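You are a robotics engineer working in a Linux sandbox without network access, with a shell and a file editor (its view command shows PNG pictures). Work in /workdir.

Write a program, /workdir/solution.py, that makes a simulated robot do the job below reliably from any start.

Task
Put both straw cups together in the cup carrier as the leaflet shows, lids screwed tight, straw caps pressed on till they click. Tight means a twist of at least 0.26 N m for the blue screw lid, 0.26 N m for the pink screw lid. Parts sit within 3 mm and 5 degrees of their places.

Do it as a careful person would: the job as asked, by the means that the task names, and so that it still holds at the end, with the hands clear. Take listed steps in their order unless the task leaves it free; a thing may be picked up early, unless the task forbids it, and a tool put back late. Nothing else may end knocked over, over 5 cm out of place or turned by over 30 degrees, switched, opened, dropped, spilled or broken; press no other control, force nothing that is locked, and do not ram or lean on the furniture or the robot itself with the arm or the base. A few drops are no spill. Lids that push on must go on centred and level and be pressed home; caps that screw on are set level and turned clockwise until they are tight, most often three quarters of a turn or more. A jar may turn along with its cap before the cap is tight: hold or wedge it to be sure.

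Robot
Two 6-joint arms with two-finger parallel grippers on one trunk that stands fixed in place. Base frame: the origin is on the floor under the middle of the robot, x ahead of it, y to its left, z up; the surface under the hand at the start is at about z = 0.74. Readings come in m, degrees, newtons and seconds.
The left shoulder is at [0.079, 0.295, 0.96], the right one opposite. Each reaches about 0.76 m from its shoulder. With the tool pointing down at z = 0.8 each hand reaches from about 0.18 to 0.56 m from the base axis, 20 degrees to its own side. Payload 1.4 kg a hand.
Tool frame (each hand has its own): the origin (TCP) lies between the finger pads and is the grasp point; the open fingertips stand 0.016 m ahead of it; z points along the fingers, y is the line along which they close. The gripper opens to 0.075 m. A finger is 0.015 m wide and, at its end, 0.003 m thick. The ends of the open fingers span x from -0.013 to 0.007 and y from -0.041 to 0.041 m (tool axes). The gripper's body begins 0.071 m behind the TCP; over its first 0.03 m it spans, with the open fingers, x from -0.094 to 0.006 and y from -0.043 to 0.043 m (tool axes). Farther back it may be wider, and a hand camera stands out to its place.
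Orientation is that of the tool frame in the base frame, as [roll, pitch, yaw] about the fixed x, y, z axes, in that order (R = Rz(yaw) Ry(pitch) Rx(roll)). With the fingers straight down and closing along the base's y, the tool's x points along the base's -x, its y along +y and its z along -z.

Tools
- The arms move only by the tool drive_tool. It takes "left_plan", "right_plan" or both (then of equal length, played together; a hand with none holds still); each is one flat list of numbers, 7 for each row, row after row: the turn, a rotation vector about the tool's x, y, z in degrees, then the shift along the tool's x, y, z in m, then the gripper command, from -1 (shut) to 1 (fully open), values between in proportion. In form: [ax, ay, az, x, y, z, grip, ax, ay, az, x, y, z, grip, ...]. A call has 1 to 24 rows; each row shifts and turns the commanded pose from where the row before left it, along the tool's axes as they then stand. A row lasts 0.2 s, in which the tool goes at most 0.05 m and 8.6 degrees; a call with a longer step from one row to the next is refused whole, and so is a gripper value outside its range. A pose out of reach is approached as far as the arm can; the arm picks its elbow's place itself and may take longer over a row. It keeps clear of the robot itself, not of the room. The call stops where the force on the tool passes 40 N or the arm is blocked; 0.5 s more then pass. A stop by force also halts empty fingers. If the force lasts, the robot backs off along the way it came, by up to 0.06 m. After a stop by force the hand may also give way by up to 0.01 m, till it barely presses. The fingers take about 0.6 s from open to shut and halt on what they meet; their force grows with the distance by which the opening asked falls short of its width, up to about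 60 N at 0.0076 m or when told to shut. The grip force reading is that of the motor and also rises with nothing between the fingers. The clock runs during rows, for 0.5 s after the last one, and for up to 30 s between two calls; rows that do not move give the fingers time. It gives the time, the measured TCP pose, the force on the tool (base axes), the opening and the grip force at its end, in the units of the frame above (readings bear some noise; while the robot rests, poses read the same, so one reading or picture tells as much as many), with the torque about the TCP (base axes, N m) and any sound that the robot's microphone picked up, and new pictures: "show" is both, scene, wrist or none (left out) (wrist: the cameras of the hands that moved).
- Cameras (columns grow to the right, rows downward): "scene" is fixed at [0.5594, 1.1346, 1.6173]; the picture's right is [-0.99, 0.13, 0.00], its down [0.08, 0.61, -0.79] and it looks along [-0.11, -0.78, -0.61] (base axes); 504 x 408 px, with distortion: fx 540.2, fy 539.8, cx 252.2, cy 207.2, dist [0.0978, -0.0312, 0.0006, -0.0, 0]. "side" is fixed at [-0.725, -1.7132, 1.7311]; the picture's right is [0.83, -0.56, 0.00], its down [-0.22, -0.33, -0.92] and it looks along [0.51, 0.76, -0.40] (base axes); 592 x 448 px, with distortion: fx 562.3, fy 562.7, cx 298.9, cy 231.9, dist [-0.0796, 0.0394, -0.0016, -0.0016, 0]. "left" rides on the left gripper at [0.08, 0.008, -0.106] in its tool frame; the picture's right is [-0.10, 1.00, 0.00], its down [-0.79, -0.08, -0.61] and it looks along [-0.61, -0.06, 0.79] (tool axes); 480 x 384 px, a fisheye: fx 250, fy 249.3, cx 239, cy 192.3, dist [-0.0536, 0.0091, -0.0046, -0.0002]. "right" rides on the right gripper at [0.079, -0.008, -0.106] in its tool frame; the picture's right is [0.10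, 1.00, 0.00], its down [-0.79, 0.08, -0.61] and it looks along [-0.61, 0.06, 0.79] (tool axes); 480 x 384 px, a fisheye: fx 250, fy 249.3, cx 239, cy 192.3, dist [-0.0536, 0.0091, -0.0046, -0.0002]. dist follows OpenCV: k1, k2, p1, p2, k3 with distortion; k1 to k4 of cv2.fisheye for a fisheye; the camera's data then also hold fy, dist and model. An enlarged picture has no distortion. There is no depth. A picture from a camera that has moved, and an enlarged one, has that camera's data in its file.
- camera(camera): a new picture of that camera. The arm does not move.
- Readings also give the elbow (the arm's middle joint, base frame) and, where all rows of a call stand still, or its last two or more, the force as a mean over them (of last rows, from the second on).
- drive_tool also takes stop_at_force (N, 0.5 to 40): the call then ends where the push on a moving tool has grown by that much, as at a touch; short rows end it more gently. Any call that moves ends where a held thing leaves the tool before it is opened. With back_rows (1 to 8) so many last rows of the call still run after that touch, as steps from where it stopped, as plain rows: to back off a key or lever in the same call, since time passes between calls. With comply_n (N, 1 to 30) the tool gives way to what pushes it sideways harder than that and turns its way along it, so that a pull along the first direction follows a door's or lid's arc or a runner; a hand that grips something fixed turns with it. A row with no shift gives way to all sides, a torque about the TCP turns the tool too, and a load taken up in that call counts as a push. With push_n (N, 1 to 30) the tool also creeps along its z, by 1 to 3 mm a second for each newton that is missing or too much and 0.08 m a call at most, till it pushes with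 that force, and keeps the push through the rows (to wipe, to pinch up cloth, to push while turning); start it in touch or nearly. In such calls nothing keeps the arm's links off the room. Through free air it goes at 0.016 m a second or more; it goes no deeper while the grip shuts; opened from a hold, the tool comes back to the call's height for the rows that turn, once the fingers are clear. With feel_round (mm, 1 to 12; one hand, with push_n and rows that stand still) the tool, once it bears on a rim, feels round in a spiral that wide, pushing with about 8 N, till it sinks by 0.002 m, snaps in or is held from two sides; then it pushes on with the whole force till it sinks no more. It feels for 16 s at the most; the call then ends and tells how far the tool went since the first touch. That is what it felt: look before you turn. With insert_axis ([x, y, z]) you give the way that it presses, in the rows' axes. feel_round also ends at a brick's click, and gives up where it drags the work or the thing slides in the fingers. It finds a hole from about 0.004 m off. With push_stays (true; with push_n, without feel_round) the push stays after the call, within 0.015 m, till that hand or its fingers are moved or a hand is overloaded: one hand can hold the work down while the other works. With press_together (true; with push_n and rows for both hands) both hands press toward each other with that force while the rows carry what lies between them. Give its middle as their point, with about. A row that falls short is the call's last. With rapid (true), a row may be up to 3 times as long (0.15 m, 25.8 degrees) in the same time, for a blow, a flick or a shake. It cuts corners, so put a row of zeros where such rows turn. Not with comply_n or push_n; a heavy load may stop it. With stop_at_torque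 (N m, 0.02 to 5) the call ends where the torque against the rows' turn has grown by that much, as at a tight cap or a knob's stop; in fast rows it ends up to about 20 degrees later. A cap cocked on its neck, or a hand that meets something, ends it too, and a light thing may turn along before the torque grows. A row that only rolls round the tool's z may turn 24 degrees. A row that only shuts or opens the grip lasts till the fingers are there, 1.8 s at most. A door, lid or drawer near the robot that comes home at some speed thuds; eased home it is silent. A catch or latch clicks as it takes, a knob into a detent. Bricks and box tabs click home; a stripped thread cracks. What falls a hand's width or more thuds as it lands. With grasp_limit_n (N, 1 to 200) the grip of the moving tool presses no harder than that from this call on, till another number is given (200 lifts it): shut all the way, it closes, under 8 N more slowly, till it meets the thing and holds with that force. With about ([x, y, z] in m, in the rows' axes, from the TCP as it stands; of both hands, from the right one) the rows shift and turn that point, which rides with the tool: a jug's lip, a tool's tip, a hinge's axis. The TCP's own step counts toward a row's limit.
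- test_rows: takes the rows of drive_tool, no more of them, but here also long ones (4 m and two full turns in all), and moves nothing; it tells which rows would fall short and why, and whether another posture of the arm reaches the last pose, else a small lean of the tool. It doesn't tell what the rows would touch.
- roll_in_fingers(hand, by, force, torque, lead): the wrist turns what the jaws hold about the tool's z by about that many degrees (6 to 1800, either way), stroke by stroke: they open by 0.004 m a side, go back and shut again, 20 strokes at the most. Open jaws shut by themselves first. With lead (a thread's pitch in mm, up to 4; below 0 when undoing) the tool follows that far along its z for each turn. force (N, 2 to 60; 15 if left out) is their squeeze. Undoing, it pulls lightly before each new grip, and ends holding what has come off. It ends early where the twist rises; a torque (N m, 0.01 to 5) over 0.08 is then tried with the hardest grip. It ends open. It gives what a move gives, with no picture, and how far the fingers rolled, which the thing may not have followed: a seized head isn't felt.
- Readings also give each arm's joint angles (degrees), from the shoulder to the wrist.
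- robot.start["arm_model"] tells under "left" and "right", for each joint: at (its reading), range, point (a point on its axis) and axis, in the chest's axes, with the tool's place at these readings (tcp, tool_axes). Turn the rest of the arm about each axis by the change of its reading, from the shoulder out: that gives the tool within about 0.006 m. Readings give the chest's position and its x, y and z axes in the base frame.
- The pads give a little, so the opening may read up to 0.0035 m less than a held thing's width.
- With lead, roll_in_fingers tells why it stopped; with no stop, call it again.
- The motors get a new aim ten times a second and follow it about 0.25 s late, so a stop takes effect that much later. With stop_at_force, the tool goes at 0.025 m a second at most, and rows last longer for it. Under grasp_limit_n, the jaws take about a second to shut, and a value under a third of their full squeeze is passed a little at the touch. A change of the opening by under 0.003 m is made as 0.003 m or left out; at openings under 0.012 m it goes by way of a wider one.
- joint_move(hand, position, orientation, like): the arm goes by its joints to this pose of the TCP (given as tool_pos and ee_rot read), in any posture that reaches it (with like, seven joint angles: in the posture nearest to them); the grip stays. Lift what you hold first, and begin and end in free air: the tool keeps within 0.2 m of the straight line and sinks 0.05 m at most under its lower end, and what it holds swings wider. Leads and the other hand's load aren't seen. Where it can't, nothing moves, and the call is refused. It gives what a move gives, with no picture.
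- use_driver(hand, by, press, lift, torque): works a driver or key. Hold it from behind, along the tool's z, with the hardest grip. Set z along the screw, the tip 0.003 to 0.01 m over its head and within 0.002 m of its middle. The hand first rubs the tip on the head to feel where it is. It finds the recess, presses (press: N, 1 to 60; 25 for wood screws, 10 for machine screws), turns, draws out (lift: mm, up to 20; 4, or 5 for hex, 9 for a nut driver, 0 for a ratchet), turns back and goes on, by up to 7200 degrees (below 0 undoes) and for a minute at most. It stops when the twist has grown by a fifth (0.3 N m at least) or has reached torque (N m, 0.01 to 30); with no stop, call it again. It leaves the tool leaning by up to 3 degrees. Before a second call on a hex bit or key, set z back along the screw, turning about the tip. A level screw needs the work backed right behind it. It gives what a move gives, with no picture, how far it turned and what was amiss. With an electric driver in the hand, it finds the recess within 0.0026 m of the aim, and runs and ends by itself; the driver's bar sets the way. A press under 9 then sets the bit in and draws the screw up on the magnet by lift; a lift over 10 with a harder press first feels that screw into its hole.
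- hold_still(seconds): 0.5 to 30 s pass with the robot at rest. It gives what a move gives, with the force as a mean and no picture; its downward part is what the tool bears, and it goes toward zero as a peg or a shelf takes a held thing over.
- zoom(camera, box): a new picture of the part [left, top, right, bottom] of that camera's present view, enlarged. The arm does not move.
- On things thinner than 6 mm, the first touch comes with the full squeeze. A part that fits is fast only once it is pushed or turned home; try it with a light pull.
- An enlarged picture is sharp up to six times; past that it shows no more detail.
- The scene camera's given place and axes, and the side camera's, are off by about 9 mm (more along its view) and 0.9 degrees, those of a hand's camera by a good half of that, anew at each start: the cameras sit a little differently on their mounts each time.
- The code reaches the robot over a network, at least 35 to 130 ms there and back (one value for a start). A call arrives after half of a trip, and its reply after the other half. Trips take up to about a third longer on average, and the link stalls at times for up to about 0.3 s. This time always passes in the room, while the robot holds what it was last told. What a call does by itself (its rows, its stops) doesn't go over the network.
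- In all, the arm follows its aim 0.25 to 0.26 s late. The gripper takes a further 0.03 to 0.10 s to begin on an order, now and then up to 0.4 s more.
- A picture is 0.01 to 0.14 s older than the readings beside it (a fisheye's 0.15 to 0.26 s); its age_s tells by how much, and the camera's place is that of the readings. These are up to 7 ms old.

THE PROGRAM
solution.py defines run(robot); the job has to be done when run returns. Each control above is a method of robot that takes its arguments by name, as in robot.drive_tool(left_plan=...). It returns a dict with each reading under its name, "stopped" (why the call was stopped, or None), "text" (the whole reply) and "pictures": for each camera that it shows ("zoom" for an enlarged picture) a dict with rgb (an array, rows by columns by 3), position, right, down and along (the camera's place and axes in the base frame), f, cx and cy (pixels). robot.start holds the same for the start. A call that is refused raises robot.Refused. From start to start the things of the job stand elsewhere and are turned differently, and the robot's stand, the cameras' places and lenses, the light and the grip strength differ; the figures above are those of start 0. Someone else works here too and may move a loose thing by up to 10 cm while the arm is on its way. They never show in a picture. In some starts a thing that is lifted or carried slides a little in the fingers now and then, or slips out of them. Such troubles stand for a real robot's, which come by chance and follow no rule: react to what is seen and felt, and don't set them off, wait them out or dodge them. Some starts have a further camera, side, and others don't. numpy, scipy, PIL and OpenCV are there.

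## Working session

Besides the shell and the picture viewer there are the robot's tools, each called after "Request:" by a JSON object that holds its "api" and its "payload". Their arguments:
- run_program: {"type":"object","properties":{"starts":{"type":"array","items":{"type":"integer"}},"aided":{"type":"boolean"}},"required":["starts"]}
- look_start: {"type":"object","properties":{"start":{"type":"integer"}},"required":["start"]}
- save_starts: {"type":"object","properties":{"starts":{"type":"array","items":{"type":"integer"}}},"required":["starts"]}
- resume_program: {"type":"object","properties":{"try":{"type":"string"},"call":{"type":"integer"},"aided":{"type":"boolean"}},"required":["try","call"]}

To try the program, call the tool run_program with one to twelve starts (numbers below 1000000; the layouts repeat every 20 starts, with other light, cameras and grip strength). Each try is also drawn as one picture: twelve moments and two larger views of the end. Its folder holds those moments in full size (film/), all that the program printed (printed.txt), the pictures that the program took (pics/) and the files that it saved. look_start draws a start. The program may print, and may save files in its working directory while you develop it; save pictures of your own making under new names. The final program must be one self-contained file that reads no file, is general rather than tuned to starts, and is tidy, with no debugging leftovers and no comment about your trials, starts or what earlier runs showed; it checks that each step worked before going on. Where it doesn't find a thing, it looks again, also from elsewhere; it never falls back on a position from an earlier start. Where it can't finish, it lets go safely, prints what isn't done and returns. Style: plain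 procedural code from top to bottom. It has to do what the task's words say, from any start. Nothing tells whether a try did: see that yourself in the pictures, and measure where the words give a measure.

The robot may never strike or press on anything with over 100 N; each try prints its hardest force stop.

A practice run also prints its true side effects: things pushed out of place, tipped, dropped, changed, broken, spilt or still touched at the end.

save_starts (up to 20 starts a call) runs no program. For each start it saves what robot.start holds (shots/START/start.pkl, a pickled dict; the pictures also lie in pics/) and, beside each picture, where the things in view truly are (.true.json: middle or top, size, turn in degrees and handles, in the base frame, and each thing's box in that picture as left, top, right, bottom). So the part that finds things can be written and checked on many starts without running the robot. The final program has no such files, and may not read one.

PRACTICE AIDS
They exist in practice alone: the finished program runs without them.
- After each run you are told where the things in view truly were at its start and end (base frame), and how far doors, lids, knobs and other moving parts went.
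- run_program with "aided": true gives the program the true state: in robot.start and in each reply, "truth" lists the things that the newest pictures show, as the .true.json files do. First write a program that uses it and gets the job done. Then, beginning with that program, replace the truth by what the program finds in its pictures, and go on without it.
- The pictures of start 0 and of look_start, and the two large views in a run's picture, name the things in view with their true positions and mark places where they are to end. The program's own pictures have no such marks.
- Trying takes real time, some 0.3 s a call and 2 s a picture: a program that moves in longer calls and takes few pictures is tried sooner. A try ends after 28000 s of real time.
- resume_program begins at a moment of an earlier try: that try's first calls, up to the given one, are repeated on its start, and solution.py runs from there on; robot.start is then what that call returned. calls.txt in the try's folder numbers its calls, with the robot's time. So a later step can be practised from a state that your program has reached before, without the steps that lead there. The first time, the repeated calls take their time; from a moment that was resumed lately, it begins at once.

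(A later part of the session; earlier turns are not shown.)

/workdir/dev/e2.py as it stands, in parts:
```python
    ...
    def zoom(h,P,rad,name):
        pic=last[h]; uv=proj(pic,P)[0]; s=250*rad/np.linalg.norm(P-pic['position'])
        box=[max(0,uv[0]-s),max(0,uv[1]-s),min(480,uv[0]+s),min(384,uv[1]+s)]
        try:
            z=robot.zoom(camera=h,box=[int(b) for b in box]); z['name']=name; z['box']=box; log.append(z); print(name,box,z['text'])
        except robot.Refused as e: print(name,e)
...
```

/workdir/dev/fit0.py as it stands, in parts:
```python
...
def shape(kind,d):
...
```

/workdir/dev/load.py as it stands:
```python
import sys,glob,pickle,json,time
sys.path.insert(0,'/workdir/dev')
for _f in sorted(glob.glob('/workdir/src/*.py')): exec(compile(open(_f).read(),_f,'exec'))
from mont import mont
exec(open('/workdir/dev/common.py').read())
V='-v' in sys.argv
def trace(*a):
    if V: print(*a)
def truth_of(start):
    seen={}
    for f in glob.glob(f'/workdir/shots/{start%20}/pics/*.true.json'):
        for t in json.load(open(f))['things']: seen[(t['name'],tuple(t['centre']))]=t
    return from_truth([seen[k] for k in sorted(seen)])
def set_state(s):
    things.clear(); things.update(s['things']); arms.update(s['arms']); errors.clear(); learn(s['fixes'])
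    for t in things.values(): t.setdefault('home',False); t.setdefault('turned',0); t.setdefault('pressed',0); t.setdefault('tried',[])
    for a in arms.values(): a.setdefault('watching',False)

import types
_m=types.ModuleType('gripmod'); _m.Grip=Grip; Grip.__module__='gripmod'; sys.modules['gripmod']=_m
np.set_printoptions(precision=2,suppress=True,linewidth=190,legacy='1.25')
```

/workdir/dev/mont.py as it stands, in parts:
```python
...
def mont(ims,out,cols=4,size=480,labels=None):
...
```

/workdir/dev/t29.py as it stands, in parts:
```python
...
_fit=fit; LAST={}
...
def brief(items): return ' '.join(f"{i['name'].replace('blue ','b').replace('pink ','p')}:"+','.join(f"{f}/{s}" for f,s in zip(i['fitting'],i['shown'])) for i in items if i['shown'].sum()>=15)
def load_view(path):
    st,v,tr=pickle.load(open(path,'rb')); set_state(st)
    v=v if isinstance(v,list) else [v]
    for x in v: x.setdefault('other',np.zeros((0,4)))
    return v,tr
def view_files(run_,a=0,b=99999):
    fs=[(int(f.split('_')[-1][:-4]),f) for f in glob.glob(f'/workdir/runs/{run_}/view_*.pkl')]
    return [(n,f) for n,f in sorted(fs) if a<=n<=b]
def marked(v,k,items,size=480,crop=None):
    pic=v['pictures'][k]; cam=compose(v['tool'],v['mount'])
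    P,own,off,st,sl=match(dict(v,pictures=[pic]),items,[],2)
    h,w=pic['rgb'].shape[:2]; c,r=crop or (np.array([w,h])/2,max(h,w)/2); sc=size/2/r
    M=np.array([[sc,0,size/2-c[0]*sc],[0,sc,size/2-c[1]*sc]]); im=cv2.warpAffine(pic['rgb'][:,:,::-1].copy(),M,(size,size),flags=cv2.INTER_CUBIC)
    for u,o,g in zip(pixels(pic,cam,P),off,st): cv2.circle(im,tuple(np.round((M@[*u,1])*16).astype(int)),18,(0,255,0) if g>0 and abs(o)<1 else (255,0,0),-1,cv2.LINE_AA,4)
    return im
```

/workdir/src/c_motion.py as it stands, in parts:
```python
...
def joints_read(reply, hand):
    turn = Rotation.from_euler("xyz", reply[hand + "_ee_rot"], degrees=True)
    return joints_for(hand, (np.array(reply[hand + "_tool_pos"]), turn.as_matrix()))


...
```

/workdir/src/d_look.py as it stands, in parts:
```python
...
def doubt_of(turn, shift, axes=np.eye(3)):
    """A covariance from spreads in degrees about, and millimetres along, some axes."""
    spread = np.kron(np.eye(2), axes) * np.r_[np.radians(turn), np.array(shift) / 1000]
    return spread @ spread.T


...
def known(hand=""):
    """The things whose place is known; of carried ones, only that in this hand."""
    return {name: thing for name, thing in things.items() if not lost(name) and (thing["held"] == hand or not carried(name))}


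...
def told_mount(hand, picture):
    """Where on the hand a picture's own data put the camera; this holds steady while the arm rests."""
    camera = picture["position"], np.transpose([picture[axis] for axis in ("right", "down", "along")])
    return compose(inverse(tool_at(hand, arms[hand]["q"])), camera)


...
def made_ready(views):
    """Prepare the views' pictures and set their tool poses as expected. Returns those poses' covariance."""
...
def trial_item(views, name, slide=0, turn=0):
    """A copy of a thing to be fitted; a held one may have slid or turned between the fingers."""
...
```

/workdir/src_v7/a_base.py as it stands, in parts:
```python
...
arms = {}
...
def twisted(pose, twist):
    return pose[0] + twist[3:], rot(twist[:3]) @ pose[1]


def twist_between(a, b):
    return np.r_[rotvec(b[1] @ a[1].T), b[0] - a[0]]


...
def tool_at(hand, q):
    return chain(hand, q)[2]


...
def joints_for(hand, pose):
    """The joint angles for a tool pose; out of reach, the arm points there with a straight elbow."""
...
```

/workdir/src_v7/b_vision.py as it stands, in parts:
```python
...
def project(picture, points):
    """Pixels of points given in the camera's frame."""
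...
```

View /workdir/v/s.jpg

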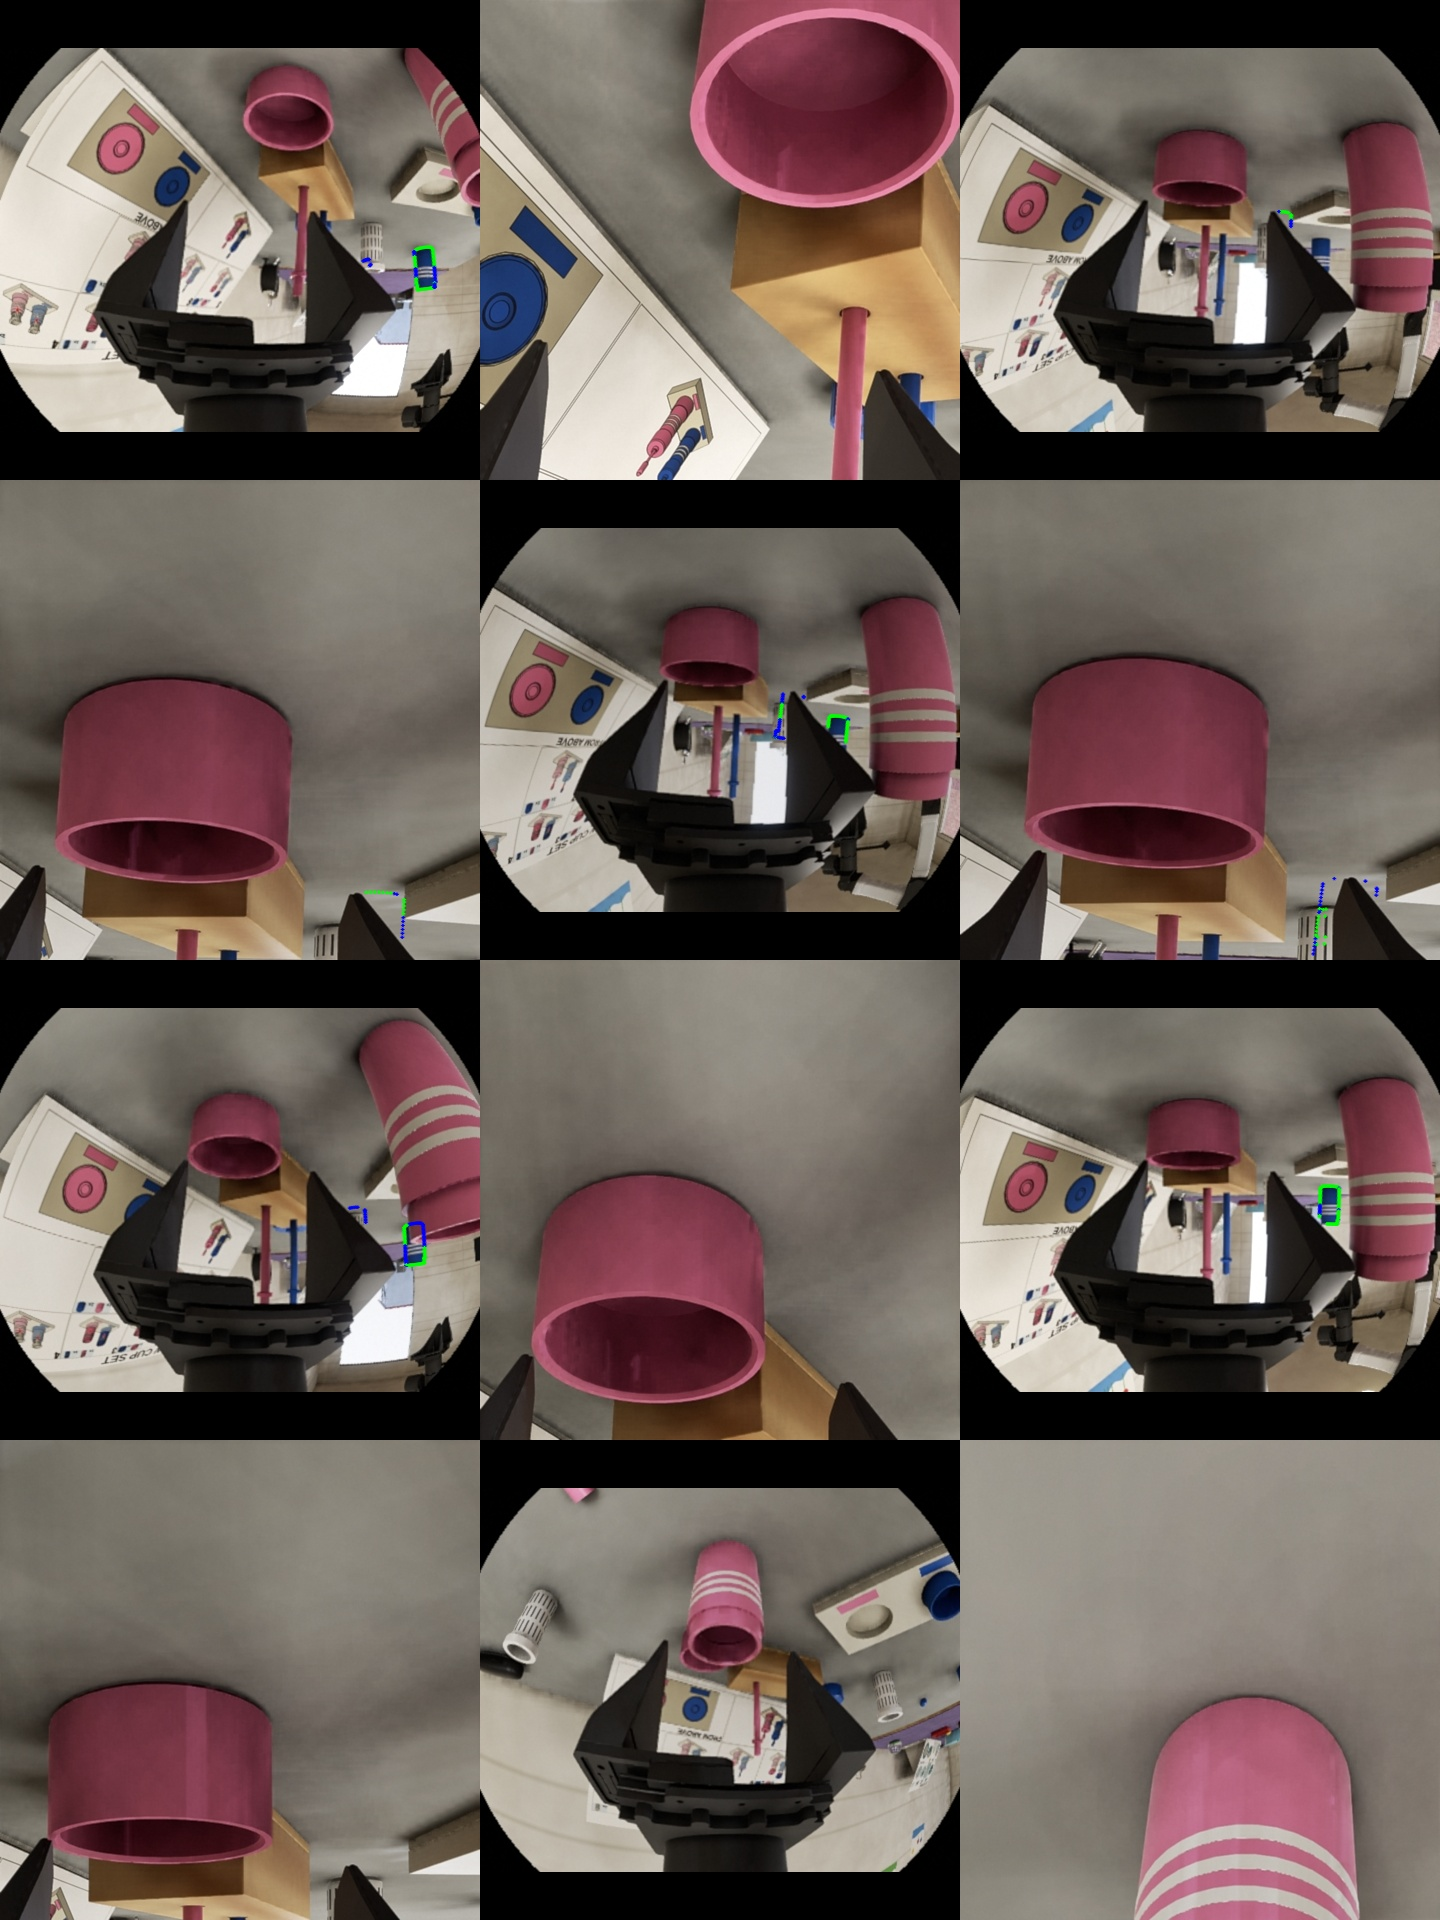

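```bash
cd /workdir; export OMP_NUM_THREADS=1 OPENBLAS_NUM_THREADS=1; cat > dev/t73.py <<'EOF'
exec(open('/workdir/dev/t29.py').read())
tiles=[]
for n in sys.argv[2:]:
    vs,tr=load_view(f'/workdir/runs/{sys.argv[1]}/view_{int(n):03d}.pkl'); d=made_ready(vs); v=vs[0]
    print(n,'q',v['posture']['q'],'expected twist',np.r_[np.degrees(twist_between(v['read'],v['expected'])[:3]),1000*twist_between(v['read'],v['expected'])[3:]],'sd',np.r_[np.degrees(np.sqrt(np.diag(d))[:3]),1000*np.sqrt(np.diag(d))[3:6]])
    items=[dict(t,name=k) for k,t in known(v['hand']).items()]
    tiles.append(marked(v,0,items,720))
    for widest in (12,16,22):
        w=dict(v); its=[trial_item([w],k) for k in known(v['hand']) if k!='leaflet']
        _fit([w],d,its,widest); tw=twist_between(w['expected'],w['tool'])
        print('  ',widest,np.r_[np.degrees(tw[:3]),1000*tw[3:]].round(1),brief(its))
mont(tiles,'/workdir/v/s.jpg',2,720)
EOF
python3 dev/t73.py 029_start41 71 99 121 76
```

```text
71 q [14.52 73.46 31.48 55.93 23.58 41.07] expected twist [ 2.1  -4.44 -1.19  0.46 17.35 11.53] sd [0.56 0.75 0.62 3.01 3.3  3.76]
   12 [ 1.9  0.1 -2.6  7.3 -3.2  9.1] carrier:12/71 stand:0/122 bcup:65/114 bbasket:7/46 pbumper:12/290 pcup:1/124 pstraw:0/75
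   16 [ 1.7 -2.3 -1.7 15.4 -8.  22.1] carrier:11/88 stand:4/125 bcup:72/112 bbasket:6/59 blid:0/22 pbumper:11/292 pcup:2/84 pstraw:17/65
   22 [ 2.  -6.5  0.2 23.5  8.3 37.6] carrier:122/138 stand:71/111 bcup:93/112 bbasket:34/67 blid:18/47 pbumper:64/259 pcup:19/31 pstraw:59/77
99 q [ 9.79 68.72 46.91 45.42 41.71 56.99] expected twist [ 3.21 -5.46 -2.09  8.89 15.11 25.42] sd [0.56 0.87 0.57 3.24 3.52 4.12]
   12 [  0.6   0.7  -2.3 -12.9   5.4  -7. ] carrier:10/34 stand:5/140 bcup:0/104 bbasket:22/35 blid:0/18 bstraw:20/86 pbumper:37/290 pcup:11/157 pstraw:44/90
   16 [ -2.    1.5   1.5 -11.2  -1.7 -14.5] carrier:34/42 stand:77/116 bcup:50/52 bbasket:12/61 blid:0/24 bstraw:80/82 pbumper:198/288 pcup:115/126 pstraw:62/69
   22 [ -2.    1.5   1.5 -11.2  -1.7 -14.5] carrier:33/42 stand:77/116 bcup:50/52 bbasket:10/59 blid:0/24 bstraw:79/82 pbumper:197/288 pcup:115/126 pstraw:62/69
121 q [10.58 69.02 46.94 45.23 42.07 56.69] expected twist [ 3.35 -4.98 -2.47  7.58 13.56 22.5 ] sd [0.48 0.72 0.52 2.49 3.21 3.01]
   12 [ 0.1  0.9  2.3 -7.5  6.2 -4.1] carrier:11/40 stand:12/126 bcup:29/71 bbasket:25/99 blid:0/36 bstraw:43/92 pbumper:38/292 pcup:18/122 pstraw:39/78
   16 [ 0.3  1.2  1.9 -9.5  0.9 -4.3] carrier:9/39 stand:18/130 bcup:28/75 bbasket:26/99 blid:0/32 bstraw:43/92 pbumper:50/290 pcup:21/87 pstraw:41/80
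   22 [ -2.1   1.3   2.  -10.2   0.3 -11.7] carrier:16/24 stand:76/132 bcup:52/52 bbasket:19/84 bstraw:70/74 pbumper:192/288 pcup:129/149 pstraw:55/68
76 q [20.77 38.7  69.4  43.46 -0.44  1.96] expected twist [ 3.44 -4.74 -1.19  1.44 18.8  11.41] sd [0.39 0.43 0.45 1.83 2.15 2.07]
   12 [-0.  -0.8 -1.1  4.4 -3.8  2.2] blid:12/106 bcap:0/37 pbasket:0/62
   16 [-1.2  1.7  1.  -7.  -0.5 -8.9] blid:12/106 bcap:0/37 pbasket:0/67
   22 [ -2.    2.2   0.5  -7.8  -4.6 -12.5] blid:6/106 bcap:0/37 pbasket:1/78
```

View /workdir/v/s.jpg

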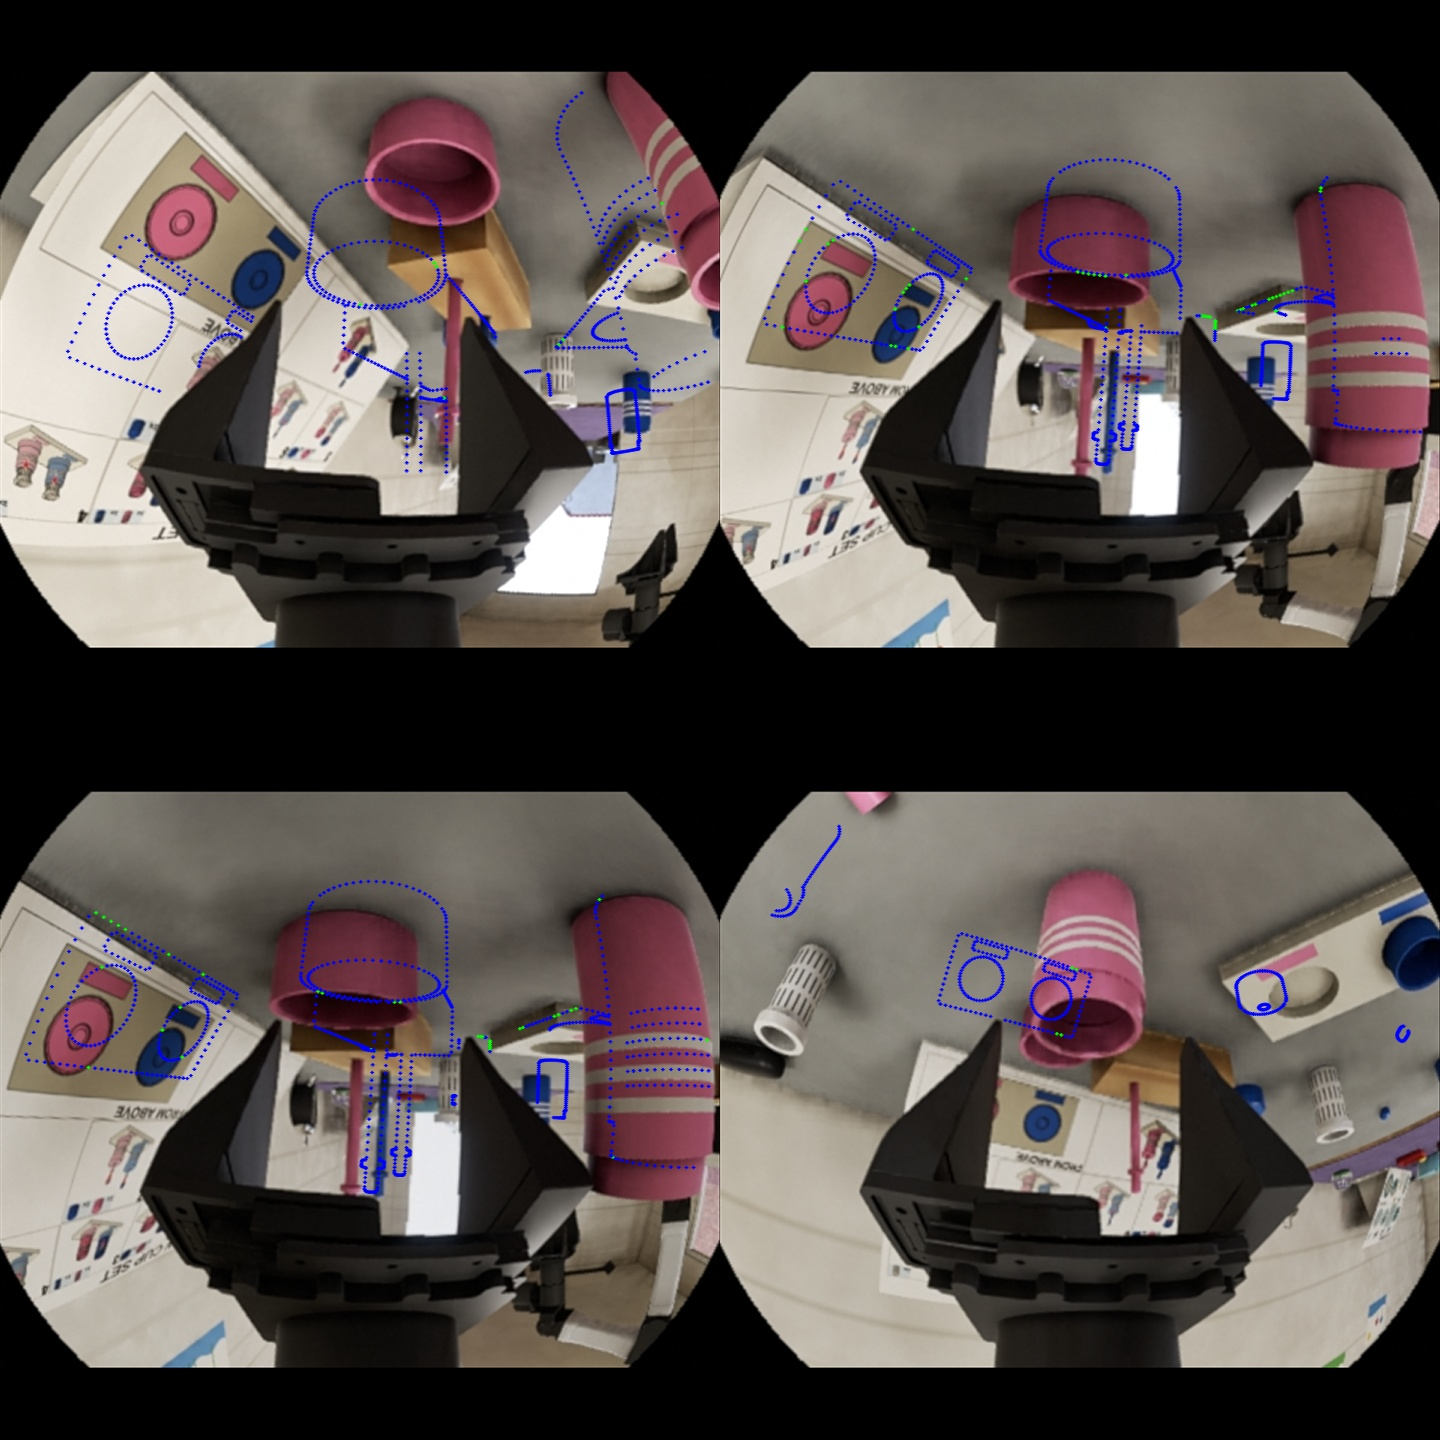

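```bash
cd /workdir; export OMP_NUM_THREADS=1 OPENBLAS_NUM_THREADS=1; sed -n 66,80p runs/029_start41/calls.txt | cut -c1-220; cat dev/hook.py
```

```text
66 99.3 s drive_tool
67 99.4 s camera
68 99.5 s zoom
69 106.8 s drive_tool
70 106.9 s camera
71 107.0 s zoom
72 108.9 s drive_tool
73 110.7 s drive_tool
74 113.3 s drive_tool
75 113.4 s camera
76 113.5 s zoom
77 118.3 s drive_tool
78 118.4 s camera
79 118.5 s zoom
80 122.5 s drive_tool


import pickle,time,re,os
np.set_printoptions(precision=2,suppress=True,linewidth=170,legacy='1.25')
DEV=dict(n=0,t=0,log=[],truth=[],t0=time.time(),limit=1700,troubles=0,most=9)
import sys,types
_m=types.ModuleType('gripmod'); _m.Grip=Grip; Grip.__module__='gripmod'; sys.modules['gripmod']=_m
def light_state():
    return dict(things=things,arms=arms,fixes=errors.get('fixes'),heard=heard,n=DEV['n'])
def trace(*a):
    print(f"[{DEV['n']} {DEV['t']:.0f}s]",*a)
    if a[0]=='STATE':
        pickle.dump(light_state(),open(f'state_{DEV["n"]}.pkl','wb'))
        if a[1] in BASE: truth(a[1])
    if a[0] in('align','entering','stroke'): truth(*(stack_under(BASE[a[1]])[:2][::-1]+[a[1]] if a[1] in BASE else [f'{c} {k}' for c in COLOURS for k in('lid','cup')]))
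def load_state(path):
    s=pickle.load(open(path,'rb')); things.update(s['things']); arms.update(s['arms']); heard[:]=s['heard']; DEV['n']=s['n']
    errors.clear(); learn(s['fixes'])
    for t in things.values(): t.setdefault('turned',0); t.setdefault('home',False); t.setdefault('pressed',0); t.setdefault('tried',[])
    for a in arms.values(): a.setdefault('watching',False)
def truth(*names):
    names=['basket' if 'basket' in n else n.replace(' lid',' screw lid').replace(' cap',' straw cap') for n in names]
    out=[f"{t['name']} {t['centre'][:2]} z{t['foot_top_z'][0]} yaw {t['yaw']:.0f} t{t['tilt']}" for n in names for t in DEV['truth'] if t['name'].endswith(n)]
    if out: print('        truth',' | '.join(out))
class Spy:
    def __init__(s,robot): s.r=robot; s.start=robot.start; s.Refused=robot.Refused
    def __getattr__(s,name):
        def call(**kw):
            if DEV['t']>DEV['limit'] or DEV['troubles']>DEV['most']: raise RuntimeError('dev limit')
            r=getattr(s.r,name)(**kw); DEV['n']+=1; DEV['t']=r.get('time_s',DEV['t'])
            if r.get('truth') and name=='camera': DEV['truth']=r['truth']
            extra=[l for l in r['text'].split('\n') if (not re.match(r'(time_s|left|right|chest|[\d.]+ times)',l) or 'reach' in l) and l.strip()]
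            if extra and name not in('camera','zoom'): trace('   TEXT',' | '.join(extra)[:300])
            DEV['log'].append((DEV['n'],name,{k:v for k,v in r.items() if k not in('pictures','truth','text')},{h:arms[h]['aim'].copy() for h in arms}))
            return r
        return call
_take_in,_fit=take_in,best_fit
def best_fit(*a):
    r=_fit(*a); DEV['views'],DEV['items']=r[:2]; return r
def take_in(views):
    pickle.dump((light_state(),views,DEV['truth']),open(f'view_{DEV["n"]:03d}.pkl','wb'))
    seen=_take_in(views); m=[n for n,t in things.items() if t['lost']]
    for k,view in enumerate(DEV['views']):
        d=twist_between(view['expected'],view['tool'])
        trace('  look',view['hand'][0],'innov',np.r_[np.degrees(d[:3]),1000*d[3:]].round(1),' '.join(f"{i['name'].replace('blue ','b').replace('pink ','p')}:{i['shown'][k]}/{i['fitting'][k]/i['shown'][k]:.1f}" for i in DEV['items'] if len(i['shown'])>k and i['shown'][k]>=10),'LOST %s'%m if m else '')
    return seen
def guarded(f):
    def run(robot):
        robot=Spy(robot)
        try: f(robot)
        finally:
            pickle.dump(DEV['log'],open('log.pkl','wb')); trace('real',round(time.time()-DEV['t0']))
    return run
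def go_on(robot,path,first):
    load_state(path); names=[f'{c} {k}' for k in PROFILE for c in COLOURS]
    for name in names[names.index(first[0]):names.index(first[-1])+1]:
        if 'bumper' in name or things[BASE[name]].get('home'): persist(robot,name,advance)
        for other in names[:names.index(name)]:
            if not things[other]['home']: persist(robot,other,advance)
_recover=recover
def recover(robot,name):
    DEV['troubles']+=1; return _recover(robot,name)
def resumed(robot,paths,first):
    pic=list(robot.start['pictures'].values())[-1]
    def far(path):
        s=pickle.load(open(path,'rb'))
        return min(np.linalg.norm(compose(tool_at(h,s['arms'][h]['q']),nominal_mount(h))[0]-pic['position']) for h in HANDS)
    path=min(paths,key=far); print('from',path,round(far(path),4)); go_on(robot,path,first)
```

```bash
cd /workdir; export OMP_NUM_THREADS=1 OPENBLAS_NUM_THREADS=1; cat > dev/t74.py <<'EOF'
exec(open('/workdir/dev/t29.py').read())
log=pickle.load(open(f'/workdir/runs/{sys.argv[1]}/log.pkl','rb')); h=sys.argv[2]
for n,name,r,aim in log:
    if int(sys.argv[3])<=n<=int(sys.argv[4]):
        if name=='drive_tool':
            q=joints_read(r,h); print(n,r['time_s'],'read',np.array(r[h+'_joint angles']),'ik',q,'F',r[h+'_ft_force'],r[h+'_torque'], r['stopped'])
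        else: print(n,name,{k:v for k,v in r.items() if k in('time_s',)}, 'aim',aim[h])
EOF
python3 dev/t74.py 029_start41 right 55 100; ls runs/029_start41/pics | sed -n 1,400p | grep -E "^0(69|7)" ; cat runs/029_start41/pics/070_right.json | head -c 1500
```

```text
55 83.3 read [-39.3  -2.    0.   98.3  74.9  91.4  -0.9] ik [-39.26  -2.01  98.25  74.93  -1.45   0.95] F [-0.3, 0.0, -0.4] [-0.01, -0.03, 0.07] None
56 87.4 read [ 13.   64.8   0.   47.2  45.   82.2 -16.8] ik [13.01 64.77 47.31 44.91  7.73 16.7 ] F [-0.1, 0.4, 0.2] [-0.03, 0.05, -0.06] None
57 camera {} aim [13.3  65.42 47.82 44.39  8.17 17.12]
58 zoom {} aim [13.3  65.42 47.82 44.39  8.17 17.12]
59 89.3 read [ 13.   64.8   0.   47.2  45.   82.2 -16.8] ik [13.01 64.74 47.4  44.86  7.73 16.69] F [-0.9, -0.1, 0.9] [-0.04, 0.01, -0.08] None
60 91.3 read [ 13.   63.9   0.   36.7  56.4  82.2 -16.9] ik [12.94 64.03 36.42 56.58  7.84 16.95] F [10.2, 2.6, 1.2] [0.04, -0.03, -0.03] None
61 93.2 read [15.5 39.1  0.  72.1 44.3 90.3 -2. ] ik [15.5  39.13 71.97 44.37 -0.29  2.  ] F [-5.5, -2.2, -2.6] [0.03, -0.07, 0.09] None
62 camera {} aim [15.81 38.   72.48 43.85 -0.73  1.57]
63 94.2 read [15.5 39.1  0.  71.7 44.5 90.3 -2. ] ik [15.47 38.99 71.82 44.37 -0.22  2.11] F [-5.0, -1.9, -2.9] [0.04, -0.03, 0.06] None
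64 camera {} aim [15.81 38.   72.48 43.85 -0.73  1.57]
65 zoom {} aim [15.81 38.   72.48 43.85 -0.73  1.57]
66 99.3 read [20.6 44.4  0.  63.3 48.4 90.7 -1.5] ik [20.6  44.4  63.34 48.34 -0.75  1.46] F [-4.1, -2.0, -1.5] [0.06, -0.01, 0.07] None
67 camera {} aim [20.9  45.02 62.83 48.65 -1.12  1.3 ]
68 zoom {} aim [20.9  45.02 62.83 48.65 -1.12  1.3 ]
69 106.8 read [ 14.5  73.4   0.   31.7  55.8  66.4 -41.1] ik [14.52 73.46 31.48 55.93 23.58 41.07] F [9.8, 2.8, 0.4] [-0.09, 0.13, -0.09] None
70 camera {} aim [14.23 74.11 30.97 56.3  24.02 41.5 ]
71 zoom {} aim [14.23 74.11 30.97 56.3  24.02 41.5 ]
72 108.9 read [ 14.5  73.4   0.   32.3  55.4  66.4 -41.1] ik [14.5  73.35 32.28 55.32 23.67 41.12] F [8.3, 2.9, -0.5] [-0.07, 0.08, -0.05] None
73 110.7 read [ 14.6  72.6   0.   25.1  66.1  66.6 -41.4] ik [14.61 72.75 24.7  66.29 23.36 41.4 ] F [10.0, 2.7, -0.6] [-0.04, 0.14, 0.0] None
74 113.3 read [20.8 38.7  0.  69.4 43.5 90.4 -2. ] ik [20.77 38.7  69.4  43.46 -0.44  1.96] F [-10.4, -5.1, -2.2] [0.08, -0.09, 0.07] None
75 camera {} aim [21.07 37.57 69.91 42.94 -0.88  1.53]
76 zoom {} aim [21.07 37.57 69.91 42.94 -0.88  1.53]
77 118.3 read [31.  48.8  0.  52.9 57.5 90.7 -1.6] ik [30.97 48.76 53.   57.41 -0.68  1.62] F [-4.9, -3.6, -1.3] [0.03, -0.02, 0.06] None
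78 camera {} aim [31.27 49.41 52.49 57.79 -1.08  1.57]
79 zoom {} aim [31.27 49.41 52.49 57.79 -1.08  1.57]
80 122.5 read [20.3 43.1  0.  66.  46.1 90.9 -1.1] ik [20.32 43.12 66.07 45.99 -0.9   1.08] F [6.1, 2.1, 0.1] [0.0, 0.05, -0.03] None
81 camera {} aim [20.02 41.99 66.58 45.47 -0.92  1.48]
82 zoom {} aim [20.02 41.99 66.58 45.47 -0.92  1.48]
83 128.3 read [44.9 46.   0.  57.6 68.  90.  -2.6] ik [44.94 46.01 57.58 68.1  -0.03  2.54] F [-4.2, -4.7, -0.4] [0.01, -0.07, 0.02] None
84 camera {} aim [45.24 46.68 57.07 68.48  0.23  2.82]
85 zoom {} aim [45.24 46.68 57.07 68.48  0.23  2.82]
86 133.3 read [-40.1  -2.2   0.   98.2  75.   91.5  -0.7] ik [-40.09  -2.2   98.2   74.98  -1.49   0.68] F [1.6, -1.4, 0.9] [-0.03, 0.01, -0.08] None
87 137.3 read [-40.1  -2.2   0.   98.2  75.   91.5  -0.6] ik [-40.1   -2.22  98.24  74.96  -1.49   0.7 ] F [3.4, -1.0, 1.1] [-0.08, -0.02, -0.1] None
88 camera {} aim [-40.39  -3.33  98.71  75.36  -1.65   0.51]
89 zoom {} aim [-40.39  -3.33  98.71  75.36  -1.65   0.51]
90 140.0 read [-40.1  -2.2   0.   98.2  75.   91.5  -0.7] ik [-40.12  -2.23  98.26  74.96  -1.49   0.71] F [2.5, -1.5, 0.4] [-0.06, -0.01, -0.04] None
91 camera {} aim [-40.39  -3.33  98.71  75.36  -1.65   0.51]
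92 zoom {} aim [-40.39  -3.33  98.71  75.36  -1.65   0.51]
93 146.8 read [-40.1  -2.2   0.   98.3  75.   91.5  -0.7] ik [-40.14  -2.19  98.21  75.06  -1.5    0.63] F [2.6, -1.5, 0.7] [-0.05, 0.01, -0.08] None
94 150.4 read [22.7 44.5  0.  60.5 65.5 89.2 -2.6] ik [22.74 44.59 60.42 65.61  0.82  2.53] F [-6.3, -1.9, -1.2] [0.05, 0.03, 0.03] None
95 camera {} aim [23.04 45.24 59.91 65.09  1.05  2.73]
96 zoom {} aim [23.04 45.24 59.91 65.09  1.05  2.73]
97 159.2 read [  9.8  68.8   0.   46.7  45.6  48.3 -57. ] ik [ 9.79 68.72 46.91 45.42 41.71 56.99] F [-1.0, -0.2, 1.3] [-0.05, 0.04, -0.05] None
98 camera {} aim [ 9.49 69.37 47.42 44.9  42.15 57.07]
99 zoom {} aim [ 9.49 69.37 47.42 44.9  42.15 57.07]
100 161.3 read [  9.8  68.8   0.   46.7  45.6  48.3 -57.1] ik [ 9.79 68.74 46.92 45.39 41.71 56.99] F [-1.3, -0.5, 1.3] [-0.07, 0.06, -0.06] None
072_right.json
072_right.png
074_right.json
074_right.png
076_zoom.json
076_zoom.png
079_right.json
079_right.pngcat: runs/029_start41/pics/070_right.json: No such file or directory
```

```bash
cd /workdir; export OMP_NUM_THREADS=1 OPENBLAS_NUM_THREADS=1; cat > /tmp/a.py <<'EOF'
exec(open('/workdir/dev/t29.py').read())
for n in (58,65,68,71,76,79,82,96,99,104,118,121):
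    vs,tr=load_view(f'/workdir/runs/029_start41/view_{n:03d}.pkl'); d=made_ready(vs); v=vs[0]; e=twist_between(v['read'],v['expected'])
    p=v['raw'][0]; tm=told_mount('right',p); dr=twist_between(arms['right']['told'],tm)
    print(n,v['posture']['q'],np.r_[np.degrees(e[:3]),1000*e[3:]],{k:p[k] for k in p if k in('age_s',)},np.r_[np.degrees(dr[:3]),1000*dr[3:]])
print(p.keys())
EOF
python3 /tmp/a.py; cat runs/029_start41/pics/076_zoom.json | head -c 900; ls runs/029_start41/pics | head -70 | tr '\n' ' '
```

```text
58 [13.01 64.77 47.31 44.91  7.73 16.7 ] [ 2.58 -4.9  -1.26  6.54 19.39 12.59] {'age_s': 0.164} [ 0.03  0.07 -0.09  0.13 -0.51 -0.69]
65 [15.47 38.99 71.82 44.37 -0.22  2.11] [ 2.78 -5.44 -1.25  3.75 19.   12.25] {'age_s': 0.175} [ 0.1  -0.05 -0.02 -0.48  0.12 -0.46]
68 [20.6  44.4  63.34 48.34 -0.75  1.46] [ 3.32 -4.81 -1.27  1.   20.24  9.96] {'age_s': 0.184} [ 0.04  0.1  -0.08  0.44 -0.65 -0.16]
71 [14.52 73.46 31.48 55.93 23.58 41.07] [ 2.1  -4.44 -1.19  0.46 17.35 11.53] {'age_s': 0.172} [ 0.14 -0.08 -0.16  0.39 -1.27  0.17]
76 [20.77 38.7  69.4  43.46 -0.44  1.96] [ 3.44 -4.74 -1.19  1.44 18.8  11.41] {'age_s': 0.194} [ 0.06  0.07 -0.06 -0.18 -0.21  1.01]
79 [30.97 48.76 53.   57.41 -0.68  1.62] [ 4.28 -4.47 -1.24 -1.05 23.27 10.51] {'age_s': 0.193} [ 0.06  0.06 -0.08  0.16 -0.5  -0.55]
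82 [20.32 43.12 66.07 45.99 -0.9   1.08] [ 3.22 -4.79 -1.15  1.26 19.03  9.89] {'age_s': 0.182} [ 0.04  0.1  -0.05  0.28 -0.59 -0.44]
96 [22.74 44.59 60.42 65.61  0.82  2.53] [ 3.06 -5.02 -1.47  2.18 20.4   5.45] {'age_s': 0.168} [ 0.07  0.04 -0.08  0.26 -0.63 -0.36]
99 [ 9.79 68.72 46.91 45.42 41.71 56.99] [ 3.21 -5.46 -2.09  8.89 15.11 25.42] {'age_s': 0.187} [ 0.02  0.13 -0.1   0.59 -0.7  -0.82]
104 [16.41 45.53 63.72 50.41 11.84 23.63] [ 2.91 -5.03 -1.57  3.16 17.52 11.77] {'age_s': 0.174} [ 0.08  0.11 -0.06  0.6  -0.57 -0.47]
118 [22.55 44.93 59.8  66.36  0.03  2.12] [ 3.01 -5.09 -1.4   1.93 19.62  4.06] {'age_s': 0.179} [ 0.08  0.05  0.01 -0.16 -0.46 -0.16]
121 [10.58 69.02 46.94 45.23 42.07 56.69] [ 3.35 -4.98 -2.47  7.58 13.56 22.5 ] {'age_s': 0.195} [ 0.02  0.08 -0.07  1.04 -0.66 -0.44]
dict_keys(['position', 'right', 'down', 'along', 'f', 'cx', 'cy', 'fy', 'dist', 'model', 'age_s', 'rgb'])
{"position": [0.4313, -0.2097, 0.9602], "right": [-0.379, 0.9234, -0.0611], "down": [0.407, 0.2256, 0.8851], "along": [0.8311, 0.3107, -0.4613], "f": 848.6, "cx": 261.8, "cy": 690.1, "age_s": 0.185}000_left.json 000_left.png 000_right.json 000_right.png 000_scene.json 000_scene.png 000_side.json 000_side.png 002_left.json 002_left.png 003_right.json 003_right.png 005_left.json 005_left.png 006_right.json 006_right.png 009_left.json 009_left.png 010_right.json 010_right.png 012_left.json 012_left.png 013_right.json 013_right.png 016_left.json 016_left.png 017_right.json 017_right.png 021_left.json 021_left.png 022_zoom.json 022_zoom.png 025_left.json 025_left.png 029_left.json 029_left.png 030_zoom.json 030_zoom.png 033_left.json 033_left.png 034_zoom.json 034_zoom.png 040_left.json 040_left.png 041_zoom.json 041_zoom.png 045_left.json 045_left.png 046_zoom.json 046_zoom.png 051_left.json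 051_left.png 052_zoom.json 052_zoom.png 056_left.json 056_left.png 057_zoom.json 057_zoom.png 061_left.json 061_left.png 062_zoom.json 062_zoom.png 066_right.json 066_right.png 067_zoom.json 067_zoom.png 072_right.json 072_right.png 074_right.json 074_right.png 
```

```bash
cd /workdir; export OMP_NUM_THREADS=1 OPENBLAS_NUM_THREADS=1; cat > /tmp/a.py <<'EOF'
exec(open('/workdir/dev/t29.py').read())
def show(t): return np.r_[np.degrees(t[:3]),1000*t[3:]].round(1)
for n in (71,76,99,145):
    vs,tr=load_view(f'/workdir/runs/029_start41/view_{n:03d}.pkl')
    load_view(f'/workdir/runs/029_start41/view_071.pkl')
    d=made_ready(vs); v=vs[0]; v['pictures']=v['pictures'][:1]; best=None; rng=np.random.default_rng(0)
    big=doubt_of([5]*3,[30]*3)
    for k in range(40):
        w=dict(v); q=v['posture']['q']+rng.normal(size=6)*[1,3,5,6,3,3]
        w['tool']=twisted(tool_at('right',q),twist_between(v['read'],v['expected']))
        its=[trial_item([w],k) for k in known(v['hand']) if k!='leaflet']
        try: _fit([w],big,its,22)
        except Exception as e: continue
        sc=sum(i['fitting'].sum() for i in its)
        if best is None or sc>best[0]: best=sc,w,its
        if sc>500: break
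    sc,w,its=best; tw=twist_between(w['expected'],w['tool'])
    q=joints_for('right',twisted(w['tool'],-twist_between(v['read'],v['expected'])))
    print(n,k,sc,show(tw),'dq',q-v['posture']['q'],brief(its))
EOF
timeout 550 python3 /tmp/a.py
```

```text
71 39 495 [ 1.9 -6.4  0.3 23.6  8.  38.1] dq [ 0.06 -0.7  -5.61 -0.32  0.44  0.13] carrier:122/136 stand:65/73 bcup:93/112 bbasket:34/67 blid:5/23 pbumper:109/147 pcup:25/31 pstraw:42/57
76 14 837 [ -3.5   8.7   0.1 -59.7 -24.4 -68.2] dq [-0.08 -3.02 18.72 -6.32 -0.32  0.11] carrier:204/206 stand:47/54 bbumper:32/37 bbasket:89/133 blid:27/27 bcap:42/42 pbumper:63/84 pcup:125/139 pbasket:115/134 pstraw:79/83
99 39 476 [-0.3  0.   0.5 -1.6 -0.3 -0.5] dq [ 0.05 -0.07  0.09  0.49 -0.12  0.69] carrier:30/38 stand:46/63 bcup:52/52 bbasket:11/48 blid:0/16 bstraw:79/81 pbumper:112/143 pcup:88/117 pstraw:58/63
145 0 791 [ -0.8   2.3   0.2 -36.8 -14.9 -36. ] dq [-0.15 -5.88 16.93 -8.61  0.12  0.19] carrier:164/164 stand:84/99 bbasket:94/131 blid:89/106 bstraw:20/23 bcap:36/39 pbumper:18/102 pcup:99/115 pbasket:121/135 pstraw:66/83
```

```bash
cd /workdir; export OMP_NUM_THREADS=1 OPENBLAS_NUM_THREADS=1; ls runs/029_start41/pics | grep png | sed -n 33,52p | tr '\n' ' '; cat > /tmp/a.py <<'EOF'
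exec(open('/workdir/dev/t29.py').read())
fs=sorted(glob.glob('/workdir/runs/029_start41/pics/*.png'))
fs=[f for f in fs if 72<=int(f.split('/')[-1][:3])<=93]
t=[]
for f in fs:
    if 'zoom' in f: continue
    im=cv2.imread(f); j=json.load(open(f[:-3]+'json')); cv2.putText(im,f.split('/')[-1]+' %.2f'%j['age_s'],(60,20),0,0.6,(0,255,255),2); t.append(im); print(f,j['position'],j['along'])
mont(t,'/workdir/v/s.jpg',3,480)
EOF
python3 /tmp/a.py
```

```text
067_zoom.png 072_right.png 074_right.png 076_zoom.png 079_right.png 080_zoom.png 083_right.png 084_zoom.png 089_right.png 090_zoom.png 092_right.png 093_zoom.png 096_right.png 097_zoom.png 099_right.png 100_zoom.png 104_left.png 105_zoom.png 107_left.png 108_zoom.png /workdir/runs/029_start41/pics/072_right.png [0.4292, -0.2105, 0.9573] [0.8259, 0.3087, -0.4718]
/workdir/runs/029_start41/pics/074_right.png [0.4313, -0.2097, 0.9602] [0.8311, 0.3107, -0.4613]
/workdir/runs/029_start41/pics/079_right.png [0.437, -0.1711, 0.9574] [0.7973, 0.3689, -0.4775]
/workdir/runs/029_start41/pics/083_right.png [0.5549, -0.2294, 0.8447] [0.3771, 0.8463, -0.3763]
/workdir/runs/029_start41/pics/089_right.png [0.4323, -0.1719, 0.9684] [0.8252, 0.392, -0.4067]
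/workdir/runs/029_start41/pics/092_right.png [0.4121, -0.1028, 0.9729] [0.6935, 0.4947, -0.5237]
```

View /workdir/v/s.jpg

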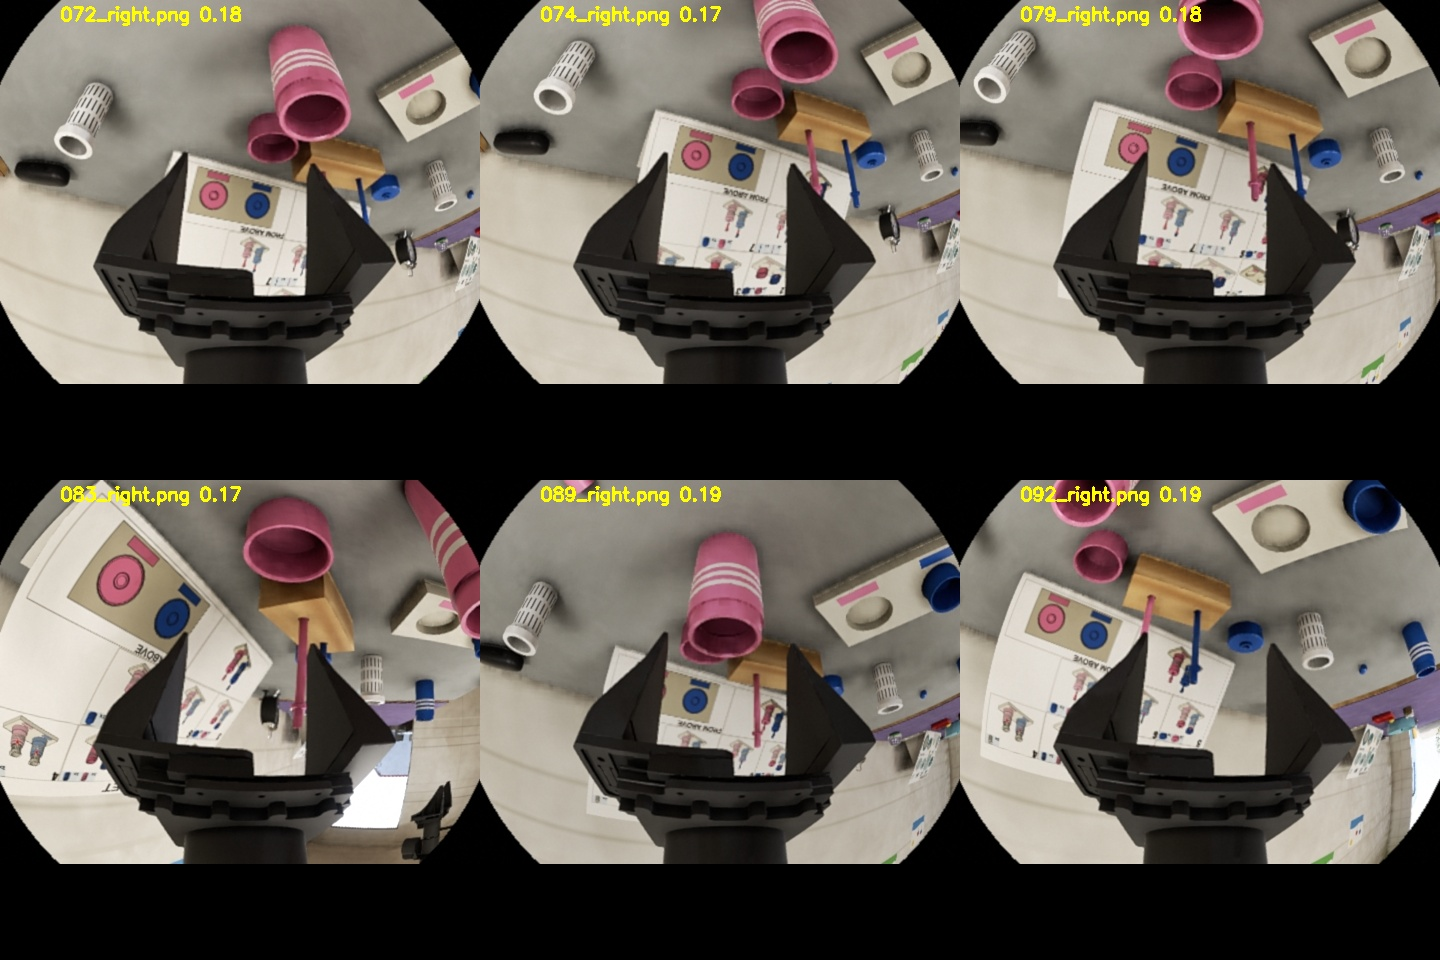

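```bash
cd /workdir; export OMP_NUM_THREADS=1 OPENBLAS_NUM_THREADS=1; cat > dev/t75.py <<'EOF'
exec(open('/workdir/dev/t29.py').read())
def agree(wide,zoom):
    h,w=zoom['rgb'].shape[:2]; k=max(1,zoom['f']/250); W,H=int(w/k),int(h/k)
    v,u=np.mgrid[:H,:W]; P=np.c_[((u.ravel()+.5)*w/W-.5-zoom['cx'])/zoom['f'],((v.ravel()+.5)*h/H-.5-zoom['cy'])/zoom['f'],np.ones(W*H)]
    m=project(wide,P).reshape(H,W,2).astype(np.float32)
    a=cv2.remap(wide['rgb'],m[...,0],m[...,1],cv2.INTER_LINEAR).astype(np.float32); b=cv2.resize(zoom['rgb'],(W,H),interpolation=cv2.INTER_AREA).astype(np.float32)
    a,b=(cv2.GaussianBlur(x,(0,0),1.2) for x in(a,b)); b*=a.mean((0,1))/b.mean((0,1))
    return np.percentile(abs(a-b).max(2),98)
if __name__=='__main__':
  for run_ in sys.argv[1:]:
    out=[]
    for n,f in view_files(run_):
        st,vs,tr=pickle.load(open(f,'rb'))
        for v in vs:
            if len(v['raw'])>1: out.append((round(agree(v['raw'][0],v['raw'][1])),n,v['hand'][0]))
    print(run_,len(out),'median',np.median([o[0] for o in out]),sorted(out)[::-1][:14],[o for o in out if o[1] in(71,76,145,140,121,165)])
EOF
python3 dev/t75.py 029_start41 029_start58 027_start66 027_start55
```

```text
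029_start41 218 median 30.0 [(181, 158, 'l'), (180, 108, 'l'), (178, 130, 'l'), (173, 196, 'l'), (172, 241, 'l'), (166, 233, 'l'), (166, 222, 'l'), (164, 111, 'l'), (163, 89, 'l'), (148, 137, 'r'), (147, 193, 'l'), (145, 335, 'l'), (143, 118, 'r'), (142, 878, 'r')] [(90, 71, 'r'), (50, 76, 'r'), (22, 121, 'r'), (18, 140, 'r'), (84, 145, 'r'), (24, 165, 'r')]
029_start58 75 median 29.0 [(183, 241, 'r'), (178, 140, 'r'), (169, 327, 'r'), (167, 232, 'r'), (163, 238, 'r'), (152, 273, 'l'), (146, 342, 'r'), (144, 244, 'r'), (143, 333, 'r'), (143, 324, 'r'), (140, 89, 'r'), (139, 162, 'r'), (136, 235, 'r'), (132, 345, 'r')] [(41, 71, 'r'), (178, 140, 'r')]
027_start66 156 median 26.0 [(169, 96, 'l'), (40, 114, 'l'), (37, 420, 'l'), (37, 166, 'r'), (37, 161, 'r'), (36, 491, 'l'), (36, 413, 'l'), (36, 267, 'l'), (36, 190, 'r'), (36, 169, 'r'), (35, 404, 'l'), (34, 689, 'r'), (34, 682, 'l'), (34, 520, 'l')] [(28, 76, 'r'), (25, 140, 'r')]
027_start55 153 median 31.0 [(168, 191, 'l'), (164, 183, 'l'), (156, 196, 'l'), (119, 427, 'l'), (119, 180, 'l'), (117, 493, 'r'), (113, 501, 'r'), (106, 412, 'l'), (104, 404, 'l'), (99, 508, 'r'), (99, 420, 'l'), (94, 440, 'l'), (92, 433, 'l'), (78, 450, 'l')] [(33, 165, 'l')]
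```

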